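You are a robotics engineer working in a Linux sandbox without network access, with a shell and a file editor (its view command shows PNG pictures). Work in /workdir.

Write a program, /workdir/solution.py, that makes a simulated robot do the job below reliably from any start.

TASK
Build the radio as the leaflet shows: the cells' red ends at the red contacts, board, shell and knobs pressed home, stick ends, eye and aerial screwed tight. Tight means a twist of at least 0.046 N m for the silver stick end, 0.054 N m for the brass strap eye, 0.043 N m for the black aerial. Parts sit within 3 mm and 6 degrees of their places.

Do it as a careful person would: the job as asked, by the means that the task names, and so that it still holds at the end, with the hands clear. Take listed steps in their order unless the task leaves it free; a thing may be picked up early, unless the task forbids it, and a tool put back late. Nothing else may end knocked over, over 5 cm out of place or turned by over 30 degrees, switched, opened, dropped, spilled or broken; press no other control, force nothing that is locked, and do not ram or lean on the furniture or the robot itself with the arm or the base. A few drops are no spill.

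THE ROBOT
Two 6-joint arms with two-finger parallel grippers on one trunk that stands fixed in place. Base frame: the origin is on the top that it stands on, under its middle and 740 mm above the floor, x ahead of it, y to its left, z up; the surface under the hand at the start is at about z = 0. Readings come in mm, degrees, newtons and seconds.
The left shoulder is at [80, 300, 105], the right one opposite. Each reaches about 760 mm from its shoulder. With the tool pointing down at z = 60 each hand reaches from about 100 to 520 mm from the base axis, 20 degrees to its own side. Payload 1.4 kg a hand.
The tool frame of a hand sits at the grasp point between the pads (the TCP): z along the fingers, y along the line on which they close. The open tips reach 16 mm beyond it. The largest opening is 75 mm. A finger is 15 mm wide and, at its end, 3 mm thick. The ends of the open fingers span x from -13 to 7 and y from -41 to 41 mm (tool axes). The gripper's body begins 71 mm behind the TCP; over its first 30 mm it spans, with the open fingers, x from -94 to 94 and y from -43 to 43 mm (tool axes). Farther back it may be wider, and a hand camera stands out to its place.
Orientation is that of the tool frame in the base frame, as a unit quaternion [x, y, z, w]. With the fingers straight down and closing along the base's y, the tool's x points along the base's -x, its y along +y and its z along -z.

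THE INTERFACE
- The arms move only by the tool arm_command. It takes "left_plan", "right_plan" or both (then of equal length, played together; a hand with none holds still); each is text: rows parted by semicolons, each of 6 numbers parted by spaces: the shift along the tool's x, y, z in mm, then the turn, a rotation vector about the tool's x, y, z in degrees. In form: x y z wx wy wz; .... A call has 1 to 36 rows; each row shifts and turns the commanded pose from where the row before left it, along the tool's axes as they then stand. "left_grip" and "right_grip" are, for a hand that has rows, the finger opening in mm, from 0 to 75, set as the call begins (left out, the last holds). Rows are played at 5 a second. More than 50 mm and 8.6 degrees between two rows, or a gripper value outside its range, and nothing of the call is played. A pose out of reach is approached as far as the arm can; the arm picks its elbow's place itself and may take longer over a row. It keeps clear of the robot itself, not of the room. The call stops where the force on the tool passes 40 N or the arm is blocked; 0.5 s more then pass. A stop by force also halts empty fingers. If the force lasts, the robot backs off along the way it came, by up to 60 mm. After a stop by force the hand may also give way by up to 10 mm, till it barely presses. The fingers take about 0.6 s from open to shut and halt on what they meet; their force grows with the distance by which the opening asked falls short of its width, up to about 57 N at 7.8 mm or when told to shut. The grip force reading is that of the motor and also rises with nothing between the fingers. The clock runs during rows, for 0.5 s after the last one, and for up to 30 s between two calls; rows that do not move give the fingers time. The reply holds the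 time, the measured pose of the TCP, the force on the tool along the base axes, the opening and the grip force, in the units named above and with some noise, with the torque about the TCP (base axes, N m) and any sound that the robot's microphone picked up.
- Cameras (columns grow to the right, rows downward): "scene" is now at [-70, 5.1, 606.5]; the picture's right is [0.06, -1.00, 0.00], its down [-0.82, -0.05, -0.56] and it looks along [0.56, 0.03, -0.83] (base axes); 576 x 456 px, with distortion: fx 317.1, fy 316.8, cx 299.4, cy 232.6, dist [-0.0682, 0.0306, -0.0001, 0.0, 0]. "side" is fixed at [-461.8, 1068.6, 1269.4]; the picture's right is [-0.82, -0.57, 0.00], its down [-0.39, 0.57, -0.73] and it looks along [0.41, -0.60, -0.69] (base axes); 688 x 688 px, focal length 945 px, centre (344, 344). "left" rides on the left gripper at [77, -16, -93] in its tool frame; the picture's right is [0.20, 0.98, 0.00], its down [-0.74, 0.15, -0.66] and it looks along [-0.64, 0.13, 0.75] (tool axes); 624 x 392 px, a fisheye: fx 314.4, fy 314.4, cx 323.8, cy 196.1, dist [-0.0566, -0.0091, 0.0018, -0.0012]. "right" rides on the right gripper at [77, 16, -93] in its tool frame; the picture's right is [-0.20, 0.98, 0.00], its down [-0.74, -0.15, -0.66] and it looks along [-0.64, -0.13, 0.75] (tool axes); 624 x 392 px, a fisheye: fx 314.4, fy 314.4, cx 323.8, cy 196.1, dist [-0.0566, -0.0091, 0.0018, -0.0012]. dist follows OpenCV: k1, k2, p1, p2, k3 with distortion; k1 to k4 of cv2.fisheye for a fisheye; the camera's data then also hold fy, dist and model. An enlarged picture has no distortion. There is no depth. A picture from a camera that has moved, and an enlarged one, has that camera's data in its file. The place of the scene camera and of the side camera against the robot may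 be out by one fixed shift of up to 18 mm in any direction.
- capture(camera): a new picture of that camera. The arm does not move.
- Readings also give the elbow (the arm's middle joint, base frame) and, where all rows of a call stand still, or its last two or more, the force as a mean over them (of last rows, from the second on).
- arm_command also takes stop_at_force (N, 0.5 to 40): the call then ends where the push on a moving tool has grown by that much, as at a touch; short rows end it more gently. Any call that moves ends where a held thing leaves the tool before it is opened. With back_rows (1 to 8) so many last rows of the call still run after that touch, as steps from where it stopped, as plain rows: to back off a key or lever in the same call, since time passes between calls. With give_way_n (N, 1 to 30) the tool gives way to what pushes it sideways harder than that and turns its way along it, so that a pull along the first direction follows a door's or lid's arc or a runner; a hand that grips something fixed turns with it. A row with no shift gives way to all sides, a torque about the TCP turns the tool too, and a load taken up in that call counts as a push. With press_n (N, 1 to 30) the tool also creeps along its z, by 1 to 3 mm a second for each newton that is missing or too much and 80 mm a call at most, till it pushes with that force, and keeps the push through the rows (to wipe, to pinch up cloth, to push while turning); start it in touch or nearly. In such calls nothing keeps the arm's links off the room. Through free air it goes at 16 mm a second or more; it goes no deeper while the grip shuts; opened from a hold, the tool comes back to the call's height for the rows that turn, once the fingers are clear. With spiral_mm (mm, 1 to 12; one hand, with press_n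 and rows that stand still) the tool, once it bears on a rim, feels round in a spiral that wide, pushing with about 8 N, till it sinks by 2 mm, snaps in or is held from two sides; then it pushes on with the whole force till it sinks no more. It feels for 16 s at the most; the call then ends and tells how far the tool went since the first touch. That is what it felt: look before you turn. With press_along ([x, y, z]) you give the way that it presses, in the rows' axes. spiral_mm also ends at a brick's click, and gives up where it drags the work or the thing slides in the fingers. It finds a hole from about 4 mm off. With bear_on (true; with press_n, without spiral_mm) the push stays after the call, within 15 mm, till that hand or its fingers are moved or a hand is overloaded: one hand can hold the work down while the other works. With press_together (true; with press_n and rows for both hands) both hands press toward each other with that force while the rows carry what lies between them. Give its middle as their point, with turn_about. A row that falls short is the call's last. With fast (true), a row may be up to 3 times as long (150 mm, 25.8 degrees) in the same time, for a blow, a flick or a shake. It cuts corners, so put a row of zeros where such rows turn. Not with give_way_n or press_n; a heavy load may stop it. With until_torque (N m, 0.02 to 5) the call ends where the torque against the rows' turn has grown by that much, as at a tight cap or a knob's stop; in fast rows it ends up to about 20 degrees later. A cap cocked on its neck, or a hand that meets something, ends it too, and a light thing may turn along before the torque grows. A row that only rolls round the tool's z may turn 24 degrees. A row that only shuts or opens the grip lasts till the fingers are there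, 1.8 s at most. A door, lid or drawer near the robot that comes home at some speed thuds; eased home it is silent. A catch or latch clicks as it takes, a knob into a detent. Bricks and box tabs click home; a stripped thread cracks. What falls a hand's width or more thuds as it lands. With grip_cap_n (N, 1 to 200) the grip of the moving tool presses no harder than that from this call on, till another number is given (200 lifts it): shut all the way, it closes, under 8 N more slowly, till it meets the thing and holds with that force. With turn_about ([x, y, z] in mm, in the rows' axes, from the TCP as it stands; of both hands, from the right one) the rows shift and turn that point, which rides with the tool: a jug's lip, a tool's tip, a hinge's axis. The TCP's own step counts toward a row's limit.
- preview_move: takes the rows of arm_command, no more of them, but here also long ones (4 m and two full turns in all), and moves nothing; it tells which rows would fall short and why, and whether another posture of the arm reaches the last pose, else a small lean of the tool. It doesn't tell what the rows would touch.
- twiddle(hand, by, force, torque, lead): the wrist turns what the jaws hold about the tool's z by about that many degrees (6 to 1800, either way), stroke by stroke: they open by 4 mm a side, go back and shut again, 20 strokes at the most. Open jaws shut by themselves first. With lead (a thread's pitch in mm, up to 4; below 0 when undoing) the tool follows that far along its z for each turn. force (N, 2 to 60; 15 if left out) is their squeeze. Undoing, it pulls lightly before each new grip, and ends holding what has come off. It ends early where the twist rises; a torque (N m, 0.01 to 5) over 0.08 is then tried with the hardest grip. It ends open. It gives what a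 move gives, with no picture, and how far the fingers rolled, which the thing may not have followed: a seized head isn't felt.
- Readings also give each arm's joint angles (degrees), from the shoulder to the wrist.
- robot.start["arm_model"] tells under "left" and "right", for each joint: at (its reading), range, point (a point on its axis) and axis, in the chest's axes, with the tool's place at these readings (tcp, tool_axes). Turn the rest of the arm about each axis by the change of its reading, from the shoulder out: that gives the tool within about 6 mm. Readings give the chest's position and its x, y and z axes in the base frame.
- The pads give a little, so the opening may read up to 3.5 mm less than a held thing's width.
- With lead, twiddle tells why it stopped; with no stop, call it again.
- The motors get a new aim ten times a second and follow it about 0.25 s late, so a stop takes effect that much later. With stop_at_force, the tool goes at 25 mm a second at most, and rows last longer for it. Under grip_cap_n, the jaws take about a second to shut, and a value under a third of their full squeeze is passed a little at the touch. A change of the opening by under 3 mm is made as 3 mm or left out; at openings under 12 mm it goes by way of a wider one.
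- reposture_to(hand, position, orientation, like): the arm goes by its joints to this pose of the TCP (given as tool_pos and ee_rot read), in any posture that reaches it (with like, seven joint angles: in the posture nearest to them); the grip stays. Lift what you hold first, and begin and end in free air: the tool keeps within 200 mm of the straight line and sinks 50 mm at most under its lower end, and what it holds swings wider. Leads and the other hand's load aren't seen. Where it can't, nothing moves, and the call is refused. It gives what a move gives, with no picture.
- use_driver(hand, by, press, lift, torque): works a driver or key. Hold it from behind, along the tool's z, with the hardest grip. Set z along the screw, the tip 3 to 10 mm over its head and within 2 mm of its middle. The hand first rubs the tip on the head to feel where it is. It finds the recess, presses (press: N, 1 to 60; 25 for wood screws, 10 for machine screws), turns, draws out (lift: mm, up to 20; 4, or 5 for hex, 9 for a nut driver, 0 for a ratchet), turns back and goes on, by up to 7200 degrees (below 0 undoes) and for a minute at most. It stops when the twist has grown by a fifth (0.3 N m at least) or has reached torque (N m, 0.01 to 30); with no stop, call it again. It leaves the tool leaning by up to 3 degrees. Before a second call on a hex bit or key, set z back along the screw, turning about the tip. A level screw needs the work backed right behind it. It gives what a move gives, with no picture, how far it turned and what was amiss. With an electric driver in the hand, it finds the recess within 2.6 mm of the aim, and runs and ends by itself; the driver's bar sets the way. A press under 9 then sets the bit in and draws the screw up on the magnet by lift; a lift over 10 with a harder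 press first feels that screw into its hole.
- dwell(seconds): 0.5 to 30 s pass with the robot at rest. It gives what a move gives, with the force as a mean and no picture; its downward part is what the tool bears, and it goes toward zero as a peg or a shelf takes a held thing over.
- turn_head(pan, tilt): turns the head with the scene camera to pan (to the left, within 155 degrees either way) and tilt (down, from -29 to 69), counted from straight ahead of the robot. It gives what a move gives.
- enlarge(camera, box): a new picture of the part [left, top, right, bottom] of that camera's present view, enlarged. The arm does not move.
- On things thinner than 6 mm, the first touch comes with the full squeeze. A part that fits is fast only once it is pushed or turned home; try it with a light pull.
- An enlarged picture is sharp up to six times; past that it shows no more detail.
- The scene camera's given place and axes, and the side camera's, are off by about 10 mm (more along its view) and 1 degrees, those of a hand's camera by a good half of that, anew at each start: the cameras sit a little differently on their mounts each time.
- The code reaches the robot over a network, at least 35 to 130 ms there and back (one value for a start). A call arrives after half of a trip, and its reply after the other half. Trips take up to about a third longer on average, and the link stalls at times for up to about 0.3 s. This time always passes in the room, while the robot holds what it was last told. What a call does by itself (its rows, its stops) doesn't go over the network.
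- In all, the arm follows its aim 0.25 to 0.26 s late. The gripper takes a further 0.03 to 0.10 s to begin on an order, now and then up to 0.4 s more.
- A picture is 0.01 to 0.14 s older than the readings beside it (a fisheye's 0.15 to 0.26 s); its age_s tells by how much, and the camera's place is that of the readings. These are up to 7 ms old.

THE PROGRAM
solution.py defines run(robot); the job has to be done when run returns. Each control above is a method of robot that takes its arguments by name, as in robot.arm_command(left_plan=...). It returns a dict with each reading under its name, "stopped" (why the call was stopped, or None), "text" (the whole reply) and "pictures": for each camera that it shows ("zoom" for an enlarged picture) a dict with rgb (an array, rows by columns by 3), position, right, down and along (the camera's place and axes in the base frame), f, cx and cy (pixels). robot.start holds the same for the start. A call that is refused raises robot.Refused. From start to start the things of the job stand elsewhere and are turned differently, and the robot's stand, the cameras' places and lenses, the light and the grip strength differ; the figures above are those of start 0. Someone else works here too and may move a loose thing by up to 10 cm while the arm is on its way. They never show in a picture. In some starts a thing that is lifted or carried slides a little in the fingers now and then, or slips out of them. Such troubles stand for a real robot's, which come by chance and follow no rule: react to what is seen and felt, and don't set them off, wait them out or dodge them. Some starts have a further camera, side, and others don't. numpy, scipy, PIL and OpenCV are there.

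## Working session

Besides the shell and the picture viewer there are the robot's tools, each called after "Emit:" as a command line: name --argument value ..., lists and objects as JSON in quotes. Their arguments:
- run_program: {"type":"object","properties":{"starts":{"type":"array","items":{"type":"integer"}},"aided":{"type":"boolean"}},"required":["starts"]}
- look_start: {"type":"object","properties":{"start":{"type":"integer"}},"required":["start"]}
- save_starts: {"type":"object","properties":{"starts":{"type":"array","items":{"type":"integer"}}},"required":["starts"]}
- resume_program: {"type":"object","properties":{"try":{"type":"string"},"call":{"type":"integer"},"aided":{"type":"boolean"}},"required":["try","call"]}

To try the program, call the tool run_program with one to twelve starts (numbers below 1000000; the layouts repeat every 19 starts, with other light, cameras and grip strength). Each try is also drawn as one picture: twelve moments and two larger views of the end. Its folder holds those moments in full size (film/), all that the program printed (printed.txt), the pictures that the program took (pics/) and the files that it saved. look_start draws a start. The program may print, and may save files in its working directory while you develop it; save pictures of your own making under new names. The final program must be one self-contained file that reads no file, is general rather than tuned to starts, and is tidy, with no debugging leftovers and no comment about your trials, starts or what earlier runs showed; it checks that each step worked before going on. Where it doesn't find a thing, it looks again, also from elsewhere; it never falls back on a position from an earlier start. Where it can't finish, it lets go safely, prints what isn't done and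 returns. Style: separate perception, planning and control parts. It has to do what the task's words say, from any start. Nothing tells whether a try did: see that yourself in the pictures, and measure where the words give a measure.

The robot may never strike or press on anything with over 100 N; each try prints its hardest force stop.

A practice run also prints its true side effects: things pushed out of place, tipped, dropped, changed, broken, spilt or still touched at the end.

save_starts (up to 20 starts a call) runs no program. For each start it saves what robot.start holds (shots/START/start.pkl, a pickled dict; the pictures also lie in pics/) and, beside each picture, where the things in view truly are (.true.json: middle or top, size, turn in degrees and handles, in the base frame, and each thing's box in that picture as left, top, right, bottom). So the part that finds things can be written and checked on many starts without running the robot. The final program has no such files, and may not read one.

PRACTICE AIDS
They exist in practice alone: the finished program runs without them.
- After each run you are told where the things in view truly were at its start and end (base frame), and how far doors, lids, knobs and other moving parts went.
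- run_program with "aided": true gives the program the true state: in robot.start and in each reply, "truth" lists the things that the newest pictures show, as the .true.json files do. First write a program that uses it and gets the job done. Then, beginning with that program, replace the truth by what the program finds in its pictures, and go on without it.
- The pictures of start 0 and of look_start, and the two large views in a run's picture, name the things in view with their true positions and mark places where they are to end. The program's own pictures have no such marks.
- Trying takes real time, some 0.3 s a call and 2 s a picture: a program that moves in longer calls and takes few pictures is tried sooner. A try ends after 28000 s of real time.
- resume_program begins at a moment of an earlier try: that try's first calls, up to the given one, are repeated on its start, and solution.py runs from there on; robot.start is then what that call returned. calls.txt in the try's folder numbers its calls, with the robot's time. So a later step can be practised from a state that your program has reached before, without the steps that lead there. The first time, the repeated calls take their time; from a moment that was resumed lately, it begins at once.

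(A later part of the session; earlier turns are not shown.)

```bash
cd /workdir && wc -l src/*.py dev/*.py && ls tmp | head -100
```

```text
   107 src/a_geometry.py
   166 src/b_shape.py
   238 src/c_parts.py
    77 src/d_camera.py
   119 src/e_fit.py
   244 src/f_find.py
    85 src/g_map.py
    90 src/h_arms.py
    89 src/i_calibration.py
   342 src/k_plan.py
   161 src/m_rig.py
   240 src/n_skills.py
    27 src/o_job.py
     6 dev/aid.py
     6 dev/build.py
    23 dev/cam.py
    28 dev/e1.py
    45 dev/e2.py
    19 dev/e3.py
    33 dev/e4.py
    20 dev/e5.py
    45 dev/exp_base.py
    69 dev/harness.py
    40 dev/hooks.py
    38 dev/kin.py
    68 dev/lib.py
    56 dev/pm.py
    11 dev/show.py
    18 dev/truth.py
    16 dev/views.py
     7 dev/x1.py
    19 dev/x2.py
  2552 total
a.png
b.png
back.pkl
back2.pkl
c.png
finger.pkl
jig.py
partdims.pkl
partposes.pkl
poses.pkl
sc0.png
sc1.png
sc2.png
scenecal.pkl
spots.pkl
t1.py
t2.py
t3.py
t4.py
t5.py
t6.py
t7.py
t8.py
t9.py
u1.py
u2.py
u3.py
u4.py
u5.py
u6.py
u7.py
u8.py
u9.py
v1.py
v2.py
v3.py
v4.py
w8.pkl
```

```bash
cd /workdir && cat src/a_geometry.py src/b_shape.py src/c_parts.py
```

```text
"""Builds the kit radio with two arms.

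Parts of this file:
  geometry    poses and rotations
  shapes      what the kit's parts and the fingers look like
  perception  cameras, fitting shapes to pictures, finding parts
  arms        kinematics and the correction of the readings by sight
  planning    grasps, views, free places and paths
  control     moves and the skills made of them
  job         the leaflet's steps

Lengths are in mm, angles in degrees, forces in N. Poses are 4 x 4 matrices.
"""
import functools
import itertools
from dataclasses import dataclass, field

import cv2
import numpy as np
from scipy.spatial import ConvexHull
from scipy.spatial.transform import Rotation

# ======================================================================
# Geometry
# ======================================================================

X, Y, Z = np.eye(3)
DOWN = np.diag([-1.0, 1.0, -1.0])  # fingers straight down, hand camera toward the robot


def rot_x(angle):
    c, s = np.cos(np.radians(angle)), np.sin(np.radians(angle))
    return np.array([[1, 0, 0], [0, c, -s], [0, s, c]])


def rot_y(angle):
    c, s = np.cos(np.radians(angle)), np.sin(np.radians(angle))
    return np.array([[c, 0, s], [0, 1, 0], [-s, 0, c]])


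def rot_z(angle):
    c, s = np.cos(np.radians(angle)), np.sin(np.radians(angle))
    return np.array([[c, -s, 0], [s, c, 0], [0, 0, 1]])


def turn(vector):
    """Rotation matrix of a rotation vector."""
    return cv2.Rodrigues(np.radians(np.asarray(vector, float)))[0]


def turn_vector(R):
    return Rotation.from_matrix(R).as_rotvec(degrees=True)


def pose(position=(0, 0, 0), R=None):
    T = np.eye(4)
    T[:3, 3] = position
    if R is not None:
        T[:3, :3] = R
    return T


def inverse(T):
    return pose(-T[:3, :3].T @ T[:3, 3], T[:3, :3].T)


def apply(T, points):
    return np.asarray(points, float) @ T[:3, :3].T + T[:3, 3]


def shifted(T, shift):
    return pose(T[:3, 3] + shift, T[:3, :3])


def step_between(A, B):
    """Shift and turn, along A's own axes, that lead from pose A to pose B."""
    D = inverse(A) @ B
    return np.r_[D[:3, 3], turn_vector(D[:3, :3])]


def stepped(T, step):
    return T @ pose(step[:3], turn(step[3:]))


def norm(vectors):
    return np.linalg.norm(vectors, axis=-1)


def unit(vectors):
    vectors = np.asarray(vectors, float)
    return vectors / (norm(vectors)[..., None] + 1e-12)


def angle_between(a, b):
    return np.degrees(np.arccos(np.clip(unit(a) @ unit(b), -1, 1)))


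def turn_onto(a, b):
    """Smallest rotation that takes direction a to direction b."""
    axis = np.cross(a, b)
    if norm(axis) < 1e-9:
        axis = np.cross(a, X if abs(unit(a)[0]) < 0.9 else Y)
    return turn(unit(axis) * angle_between(a, b))


def heading(vector):
    return np.degrees(np.arctan2(vector[1], vector[0]))


# ======================================================================
# Shapes
# ======================================================================

def circle(count, start=0, end=360):
    """Level unit vectors, evenly spread between two headings."""
    a = np.radians(start + (end - start) * (np.arange(count) + 0.5) / count)
    return np.c_[np.cos(a), np.sin(a), 0 * a]


class Shape:
    """A rigid thing as a camera sees it: edges, painted spots, and convex solids that hide them."""

    SKIN = 0.25  # solids hide only what lies deeper than this behind their surface

    def __init__(self, spacing=1.0):
        self.spacing = spacing
        self.edges = np.zeros((0, 6))    # point, tangent
        self.rounds = np.zeros((0, 8))   # slices of round bodies: centre, axis, radius, taper
        self.spots = np.zeros((0, 6))    # point, normal
        self.paints = np.zeros(0, str)   # the colour of each spot
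        self.solids = []                 # corner points of each convex solid
        self._planes = None

    def _fractions(self, length):
        count = max(1, round(length / self.spacing))
        return (np.arange(count)[:, None] + 0.5) / count

    def line(self, a, b):
        a, b = np.array(a, float), np.array(b, float)
        points = a + self._fractions(norm(b - a)) * (b - a)
        self.edges = np.vstack([self.edges, np.c_[points, 0 * points + unit(b - a)]])
        return self

    def arc(self, centre, radius, start=0, end=360):
        radial = circle(max(round((end - start) / 36), round(np.radians(end - start) * radius / self.spacing)), start, end)
        self.edges = np.vstack([self.edges, np.c_[centre + radius * radial, np.cross(Z, radial)]])
        return self

    def rectangle(self, centre, size, radius=0):
        """A level outline, with round corners if a radius is given."""
        half = np.r_[size, 0] / 2
        for k, signs in enumerate([(1, 1, 0), (-1, 1, 0), (-1, -1, 0), (1, -1, 0)]):
            inner = centre + (half - radius) * signs
            following = centre + (half - radius) * [-signs[1], signs[0], 0]
            out = rot_z(90 * k) @ Y * radius
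            self.line(inner + out, following + out)
            if radius:
                self.arc(inner, radius, 90 * k, 90 * k + 90)
        return self

    def paint(self, colour, points, normal=Z):
        if colour:
            points = np.atleast_2d(points).astype(float)
            self.spots = np.vstack([self.spots, np.c_[points, 0 * points + normal]])
            self.paints = np.r_[self.paints, [colour] * len(points)]
        return self

    def solid(self, corners):
        self.solids.append(np.array(corners, float))
        self._planes = None
        return self

    def block(self, xy, size, low, high):
        """An upright box that hides what lies behind it, without edges of its own."""
        return self.solid([(xy[0] + i * size[0] / 2, xy[1] + j * size[1] / 2, z)
                           for i in (-1, 1) for j in (-1, 1) for z in (low, high)])

    def box(self, xy, size, low, high, colour=None, top=True):
        """An upright box; its top stays unpainted if top is false."""
        self.rectangle(np.r_[xy, low], size).rectangle(np.r_[xy, high], size)
        for signs in itertools.product((-0.5, 0.5), repeat=2):
            self.line(np.r_[xy + np.multiply(size, signs), low], np.r_[xy + np.multiply(size, signs), high])
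        centre, half = np.r_[xy, (low + high) / 2], np.r_[size, high - low] / 2
        for k, side in itertools.product(range(3), (-1, 1)):
            if top or (k, side) != (2, 1):
                face = np.roll([(side, u, v) for u in (-0.75, 0, 0.75) for v in (-0.75, 0, 0.75)], k, axis=1)
                self.paint(colour, centre + half * face, side * np.eye(3)[k])
        return self.block(xy, size, low, high)

    def lathe(self, xy, profile, rims=(), colour=None):
        """An upright round body from (height, radius) pairs; rims lists the pairs that show as edges."""
        for (z0, r0), (z1, r1) in zip(profile, profile[1:]):
            if z1 <= z0:
                continue
            taper = (r1 - r0) / (z1 - z0)
            for along in self._fractions(np.hypot(z1 - z0, r1 - r0))[:, 0]:
                self.rounds = np.vstack([self.rounds, np.r_[xy, z0 + along * (z1 - z0), Z, r0 + along * (r1 - r0), taper]])
            self.solid(np.vstack([np.r_[xy, z] + r * circle(16) for z, r in ((z0, r0), (z1, r1))]))
            rings = min(6, round((z1 - z0) / 6)) if min(r0, r1) > 3 else 0
            for along in (np.arange(rings) + 0.5) / max(rings, 1):
                ring = np.r_[xy, z0 + along * (z1 - z0)] + (r0 + along * (r1 - r0)) * circle(10)
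                self.paint(colour, ring, unit(circle(10) - taper * Z))
        for k in rims:
            self.arc(np.r_[xy, profile[k][0]], profile[k][1])
        return self

    def hoop(self, centre, radius, wire, colour):
        """A level ring of round wire."""
        radial = circle(round(2 * np.pi * radius / self.spacing))
        slices = np.c_[centre + radius * radial, np.cross(Z, radial), np.tile((wire, 0), (len(radial), 1))]
        self.rounds = np.vstack([self.rounds, slices])
        for a, b in zip(circle(12), np.roll(circle(12), 1, axis=0)):
            self.solid([centre + (radius + u) * d + v * Z for d in (a, b) for u, v, _ in wire * circle(6)])
        for side in (-1, 1):
            self.paint(colour, centre + radius * circle(8) + side * wire * Z, side * Z)
        return self

    def add(self, other, T=np.eye(4)):
        def moved(rows):
            return np.c_[apply(T, rows[:, :3]), rows[:, 3:6] @ T[:3, :3].T, rows[:, 6:]]
        self.edges = np.vstack([self.edges, moved(other.edges)])
        self.rounds = np.vstack([self.rounds, moved(other.rounds)])
        self.spots = np.vstack([self.spots, moved(other.spots)])
        self.paints = np.r_[self.paints, other.paints]
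        for corners in other.solids:
            self.solid(apply(T, corners))
        return self

    def corners(self):
        return np.vstack(self.solids)

    def planes(self):
        """The faces of all solids as rows (normal, offset), and the row at which each solid begins."""
        if self._planes is None:
            faces = [hull_faces(corners.round(4).tobytes()) for corners in self.solids]
            self._planes = np.vstack(faces).astype(np.float32), np.cumsum([0] + [len(f) for f in faces[:-1]])
        return self._planes

    def edges_from(self, eye):
        """Edge points and tangents, with the outlines that the round bodies have from this eye."""
        centres, axes, radii, tapers = np.split(self.rounds, [3, 6, 7], axis=1)
        height = ((eye - centres) * axes).sum(axis=1, keepdims=True)
        across = eye - centres - height * axes
        cosine = (radii + tapers * height) / (norm(across)[:, None] + 1e-9)
        sideways = np.sqrt(np.clip(1 - cosine ** 2, 0, 1)) * np.cross(axes, unit(across))
        rows = [self.edges]
        for out in (cosine * unit(across) + sideways, cosine * unit(across) - sideways):
            rows.append(np.c_[centres + radii * out, unit(axes + tapers * out)][np.abs(cosine[:, 0]) < 1])
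        return np.split(np.vstack(rows), 2, axis=1)

    def hides(self, points, eye, skin=SKIN):
        """For each point: does a solid lie between it and the eye?"""
        if not self.solids or not len(points):
            return np.zeros(len(points), bool)
        planes, starts = self.planes()
        at_point = planes[:, :3] @ points.T.astype(np.float32) + planes[:, 3:] + np.float32(skin)
        at_eye = planes[:, :3] @ eye[:, None].astype(np.float32) + planes[:, 3:] + np.float32(skin)
        change = at_point - at_eye
        crossing = at_point / np.where(np.abs(change) < 1e-6, np.float32(1e-6), change)
        enters = change > -1e-6
        first = np.maximum.reduceat(np.where(enters, crossing, 0), starts)
        last = np.minimum.reduceat(np.where(enters, 1, crossing), starts)
        return (np.maximum(first, 0) < np.minimum(last, 1)).any(axis=0)

    def distance(self, points):
        """A lower bound of each point's distance from the solids, below zero inside them."""
        planes, starts = self.planes()
        return np.maximum.reduceat(planes[:, :3] @ points.T.astype(np.float32) + planes[:, 3:], starts).min(axis=0)


@functools.lru_cache(maxsize=4096)
def hull_faces(corner_bytes):
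    return np.unique(ConvexHull(np.frombuffer(corner_bytes).reshape(-1, 3)).equations.round(4), axis=0)


# ======================================================================
# Shapes: the kit and the hand
#
# The radio's frame lies on the mat under the middle of the back shell,
# x to the right and y away from the robot. A part's frame lies in the
# middle of its underside, z up as it is built in.
# ======================================================================

O = (0, 0)
MAT_TOP = 8.0
MAT_CENTRE, MAT_SIZE = (0, 40), (840, 300)


def mat_shape():
    """The mat with the jig, and the pegs and cradles that are part of it."""
    mat = Shape(3.0).rectangle(np.r_[MAT_CENTRE, 0], MAT_SIZE).block(MAT_CENTRE, MAT_SIZE, -MAT_TOP, 0)
    for side in (-1, 1):
        mat.box((side * 93.9, 0), (6, 60), 0, 4.8).box((0, side * 81.8), (70, 6), 0, 4.8)
    for peg in [(-135, 45), (150, 140), (310, 65), (360, 65)]:
        mat.block(peg, (3.5, 3.5), 0, 7)
    for cradle in itertools.product((126, 174), (-74, -56, -24, -6)):
        mat.block(cradle, (6, 4), 0, 4)
    return mat


def leaflet_shape(width, foot):
    """The sheet on its stand, leaning back from the foot, as a stair of blocks."""
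    sheet = Shape()
    for k in range(12):
        sheet.block((0, foot + 85 + 6.5 * k), (width, 170 - 13 * k), -MAT_TOP, 21 * (k + 1))
    return sheet


def stand_shape():
    """What the robot itself has standing on the table, in the base frame."""
    stand = Shape().lathe(O, [(0, 52), (48, 52)]).lathe(O, [(48, 38), (300, 38)])
    for side in (-1, 1):
        stand.block((60, side * 300), (72, 202), 0, 8).lathe((60, side * 300), [(0, 45), (150, 45)])
    return stand


def back_shape():
    back = Shape(1.5).block(O, (175, 151), 0, 4)
    back.paint('shell', [(x, y, 4) for x in (-65, -45, 45, 65) for y in (-36, -8, 16)])
    back.rectangle([0, 0, 12], (180, 156), 7.3).rectangle([0, 0, 12], (173.9, 149.9), 4.3)
    back.rectangle([0, 0, 0], (180, 156), 7.3)

    def pocket(xy, size):
        inner, wall = np.add(size, 0.87), 2.3
        for height, outline in [(4, inner), (10.8, inner), (4, inner + 2 * wall), (12, inner + 2 * wall)]:
            back.rectangle(np.r_[xy, height], outline)
        for k in range(4):
            a, b = inner / 2 if k % 2 == 0 else inner[::-1] / 2
            section = [(0, 0), (0, 10.8), (wall - 0.3, 12), (wall, 12), (wall, 0)]
            corners = np.array([(a + out, end * (b + wall), z) for out, z in section for end in (-1, 1)])
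            back.solid(corners @ rot_z(90 * k).T + np.r_[xy, 0])

    for side in (-1, 1):
        back.block((side * 88.5, 0), (3, 146), 0, 12).block((0, side * 76.5), (170, 3), 0, 12)
        for y in (38, -30):
            back.block((-side * 85.5, side * y), (2.4, 16), 0, 18)
        back.block((side * 27, 73.5), (12, 2.4), 0, 18)
        pocket((side * 54, 4), (42, 42))
        pocket((side * 73, 56), (16, 20))
        back.lathe((side * 44, 55), [(4, 6.95), (30, 6.95), (30, 4), (38.3, 4), (38.3, 3), (45.8, 3), (47, 2.27)],
                   (0, 1, 3, 6))
        back.lathe((side * 17, 25), [(9, 1.6), (14, 1.6), (15, 0.9)], (2,))
        back.box((side * 42, -60), (48, 8), 4, 5.5)
        for end in (-1, 1):
            back.box((side * 42 + end * 34.33, -60), (2.1, 9.8), 4, 17.8)
            for y in (-70.75, -49.25):
                back.box((side * 42 + end * 22, y), (5.8, 2.3), 4, 15.3)
    pocket((0, 55), (44, 26))
    pocket((0, -33), (54, 20))
    back.block((0, -73.5), (9, 2.4), 0, 18).box((0, 14), (39.9, 29.9), 4, 8.9)
    return back.lathe((0, -11), [(4, 4), (36, 4), (36, 2.5), (43.5, 2.5), (45, 1.5)], (1, 4))


def board_shape():
    board = Shape().rectangle([0, 0, 3], (42, 32), 2.2).rectangle([0, 0, 0], (42, 32), 2.2).block(O, (41.4, 31.4), 0, 3)
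    board.box((0, -2.5), (23.8, 16.8), 3, 14, 'silver').rectangle([0, 11, 4], (22.3, 4.1))
    board.paint('black', [(x, 11, 4) for x in (-9, -5.5, -2, 2, 5.5, 9)])
    for side in (-1, 1):
        board.arc([side * 17, 11, 3], 1.95)
        for y in (-12, -8, -4, 0):
            board.rectangle([side * 17, y, 3], (4.2, 2.2)).paint('brass', (side * 17, y, 3))
        board.paint('green', [(side * x, y, 3) for x, y in [(17, 5), (14, 6), (13, 14), (4, 14.5), (4, -14), (10, -14)]])
    return board.paint('green', [(x, y, 0) for x in (-12, 0, 12) for y in (-10, 0, 10)], -Z)


def cell_shape():
    cell = Shape(1.2).lathe(O, [(-32.5, 8.5), (-31.8, 9.1), (22.6, 9.1)], (0, 2), 'yellow')
    return cell.lathe(O, [(22.6, 9.1), (31.8, 9.1), (32.5, 8.5)], (2,), 'red').arc([0, 0, 32.5], 4)


def module_shape():
    module = Shape().box(O, (43.7, 25.7), 0.15, 24.9, 'purple')
    return module.lathe(O, [(24.9, 4.25), (34.9, 4.25), (34.9, 3), (41.5, 3), (43, 2)], (0, 1, 4))


def display_shape():
    display = Shape().box(O, (53.7, 19.7), 0.15, 27.6, 'black', top=False).rectangle([0, 0, 28.3], (44.1, 15.1))
    for x, y, length, width in [(-11.9, 0, 15.1, 9.1), (9.3, 3, 20.4, 3.2), (5.8, -2.9, 13.3, 3.2)]:
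        display.rectangle([x, y, 28.3], (length, width))
    display.paint('black', [(x, y, 28.3) for x in (-17, -12, -7) for y in (-2.5, 0, 2.5)])
    return display.paint('screen', [(x, y, 28.3) for x in (14.5, 17, 19.5) for y in (-5, -2.5, 0)])


def gimbal_shape(colour):
    gimbal = Shape().box(O, (41.7, 41.7), 0.15, 25, colour)
    gimbal.lathe(O, [(25, 14), (29, 12.8), (32.3, 10.3), (35, 6.8), (36.2, 3.5)], (0,), 'black')
    return gimbal.lathe(O, [(36.2, 3.5), (37.4, 3.5), (37.4, 2.05), (45.4, 2.05), (47, 1.05)], (1, 4))


def switch_shape():
    switch = Shape().box(O, (15.7, 19.7), 0.15, 25.1, 'orange')
    return switch.lathe(O, [(25.1, 3.4), (33, 3.4), (33, 1.6), (45.6, 2.35), (48.1, 1.55)], (0, 1, 4))


def front_shape():
    front = Shape(1.5).rectangle([0, 0, 25], (180, 156), 7.4).rectangle([0, 0, 0], (180, 156), 7.4)
    front.rectangle([0, -33, 25], (45, 15)).arc([0, 55, 25], 5.5).arc([0, -11, 25], 4.6)
    front.paint('black', [(x, -33, 25) for x in (-15, -5, 5, 15)])
    for side in (-1, 1):
        front.arc([side * 54, 4, 25], 15.85).arc([side * 54, 4, 25], 20.9)
        front.arc([side * 73, 56, 25], 4.5).arc([side * 44, 55, 25], 5)
        front.paint('black', [side * 54, 4, 25] + 18.4 * circle(4))
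        front.paint('white', [(side * x, y, 25) for x in (28, 80) for y in (-68, -45, -18, 32, 70)])
    rounded = [(i * 82.6, j * 70.6, z) + 7.4 * out for i in (-1, 1) for j in (-1, 1) for z in (0, 25) for out in circle(16)]
    return front.solid(rounded)


def eye_shape():
    eye = Shape(0.8).lathe(O, [(0, 8), (9.9, 8), (11.1, 6.75)], (0, 1, 2), 'brass').arc([0, 0, 0], 2.8)
    return eye.add(Shape(0.8).hoop(np.zeros(3), 6.5, 1.45, 'brass'), pose((0, 0, 17), rot_x(90)))


def knob_shape():
    knob = Shape(0.8).lathe(O, [(0, 8.5), (14.8, 8.55), (16, 7.3)], (0, 1, 2), 'black').arc([0, 0, 0], 3.3)
    return knob.paint('black', 4 * circle(4) + 16 * Z).paint('black', 6 * circle(4), -Z)


def stick_end_shape():
    end = Shape(0.7).lathe(O, [(0, 5.7), (0.4, 6), (18.8, 6.08), (20, 4.78)], (0, 2, 3), 'silver')
    return end.arc([0, 0, 0], 2.3).paint('silver', 2 * circle(3) + 20 * Z)


def aerial_shape():
    aerial = Shape(1.2).lathe(O, [(0, 7), (11.2, 7)], (0, 1), 'brass')
    return aerial.lathe(O, [(11.2, 6.2), (38.5, 6), (75.7, 4.2), (79, 2.8)], (3,), 'black')


@functools.lru_cache(maxsize=64)
def finger_shape(opening):
    """Both fingers in the tool's frame, as far as the hand's camera sees them."""
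    fingers = Shape(1.5)
    for side in (-1, 1):
        def at(x, y, z):
            return x, side * (y + opening / 2 - 0.08), z
        front = [at(6.5, 0, 16), at(6.75, 0, 0), at(7.3, 2.3, -40)]
        outer = [at(6.5, 2.77, 16), at(6.9, 7.4, -11.3), at(7.3, 18.9, -40)]
        back = [at(-5.4, 0, 16), at(-27.4, 0.6, -10), at(-44.4, 1.7, -30)]
        for chain in (front, outer, back, [outer[0], front[0], back[0]]):
            for a, b in zip(chain, chain[1:]):
                fingers.line(a, b)
        fingers.solid(front[:2] + outer[:2] + back[:2] + [at(-5.4, 1, 16)])
        fingers.solid(front[1:] + outer[1:] + back[1:] + [at(7.5, 30, -62), at(7.5, 3, -62), at(-80, 3, -62)])
    return fingers


@dataclass(frozen=True)
class Hold:
    """Two opposite faces of a part by which the fingers can take it."""
    centre: tuple   # the point between them, in the part's frame
    closing: tuple  # the direction across them; None for any direction across a round part
    width: float
    depth: float    # how far past the centre the fingertips go, coming from above


@dataclass(eq=False)
class Kind:
    name: str
    shape: Shape
    colour: str       # the colour by which it is found
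    symmetry: int     # it looks the same this many times in a turn about its z; 0 if it is round
    rests: list       # the directions of its own frame that can point up when it lies on the table
    holds: list
    seats: list       # its poses in the radio's frame
    fastening: str    # 'set', 'press' or 'screw'
    entry: float      # height above its seat at which it first can touch its guides
    torque: float = 0.0
    spare: float = 0.0  # it is let go this far above its seat, where the fingers have no room to go on

    def __post_init__(self):
        self.corners = self.shape.corners()
        self.middle = (self.corners.min(axis=0) + self.corners.max(axis=0)) / 2
        self.radius = norm(self.corners - self.middle).max()
        self.spins = 0 if self.holds[0].closing is None else self.symmetry  # its symmetry to the fingers


def seats(*places, R=None):
    return [pose(place, R) for place in places]


def box_holds(size, height, depth):
    return [Hold((0, 0, height), tuple(axis), width, depth) for axis, width in zip((X, Y), size)]


MAT, BACK, STAND = mat_shape(), back_shape(), stand_shape()
WALLS = Shape().block((710, 0), (200, 2000), 0, 2000)
ANY_LEAFLET = leaflet_shape(760, 222)
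BOARD = Kind('main board', board_shape(), 'silver', 1, [Z, -Z], [Hold((0, -2.5, 9), tuple(X), 24, 4.5)],
             seats((0, 14, 9)), 'press', 6)
CELL = Kind('cell', cell_shape(), 'yellow', 0, [X, Z, -Z], [Hold((0, 0, 0), None, 18, 4)],
            seats((-42, -60, 14.5), (42, -60, 14.5), R=rot_y(90)), 'press', 13, spare=3.5)
MODULE = Kind('radio module', module_shape(), 'purple', 2, [Z, X, Y], box_holds((44, 26), 17, 5),
              seats((0, 55, 4)), 'set', 8)
DISPLAY = Kind('display', display_shape(), 'black', 1, [Z, Y, -Y, -Z, X, -X], box_holds((54, 20), 18, 5),
               seats((0, -33, 4)), 'set', 8)
RED_GIMBAL = Kind('red gimbal', gimbal_shape('red'), 'red', 4, [Z, X], box_holds((42, 42), 17, 5),
                  seats((-54, 4, 4)), 'set', 8)
BLUE_GIMBAL = Kind('blue gimbal', gimbal_shape('blue'), 'blue', 4, [Z, X], box_holds((42, 42), 17, 5),
                   seats((54, 4, 4)), 'set', 8)
SWITCH = Kind('switch', switch_shape(), 'orange', 2, [Z, X, Y], box_holds((16, 20), 17, 5),
              seats((-73, 56, 4), (73, 56, 4)), 'set', 8)
FRONT = Kind('front shell', front_shape(), 'white', 1, [Z], [Hold((0, -59.25, 21), tuple(Y), 37.5, 3)],
             seats((0, 0, 12)), 'press', 18, spare=4)
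EYE = Kind('strap eye', eye_shape(), 'brass', 2, [Z, Y, X, X + Y, X - Y], [Hold((0, 0, 6), None, 16, 3.5)],
           seats((0, -11, 37)), 'screw', 8, 0.054)
KNOB = Kind('knob', knob_shape(), 'black', 0, [Z, X, -Z], [Hold((0, 0, 8), None, 17, 4)],
            seats((-44, 55, 38.3), (44, 55, 38.3)), 'press', 8.7)
STICK_END = Kind('stick end', stick_end_shape(), 'silver', 0, [Z, X, -Z], [Hold((0, 0, 12), None, 12, 6)],
                 seats((-54, 4, 41.4), (54, 4, 41.4)), 'screw', 9.6, 0.046)
AERIAL = Kind('aerial', aerial_shape(), 'black', 0, [Z, X], [Hold((0, 0, 7), None, 14, 4)],
              seats((0, 55, 38.9)), 'screw', 8.1, 0.043)
LEAFLET_ORDER = [BOARD, CELL, MODULE, DISPLAY, RED_GIMBAL, BLUE_GIMBAL, SWITCH, FRONT, EYE, KNOB, STICK_END, AERIAL]
```

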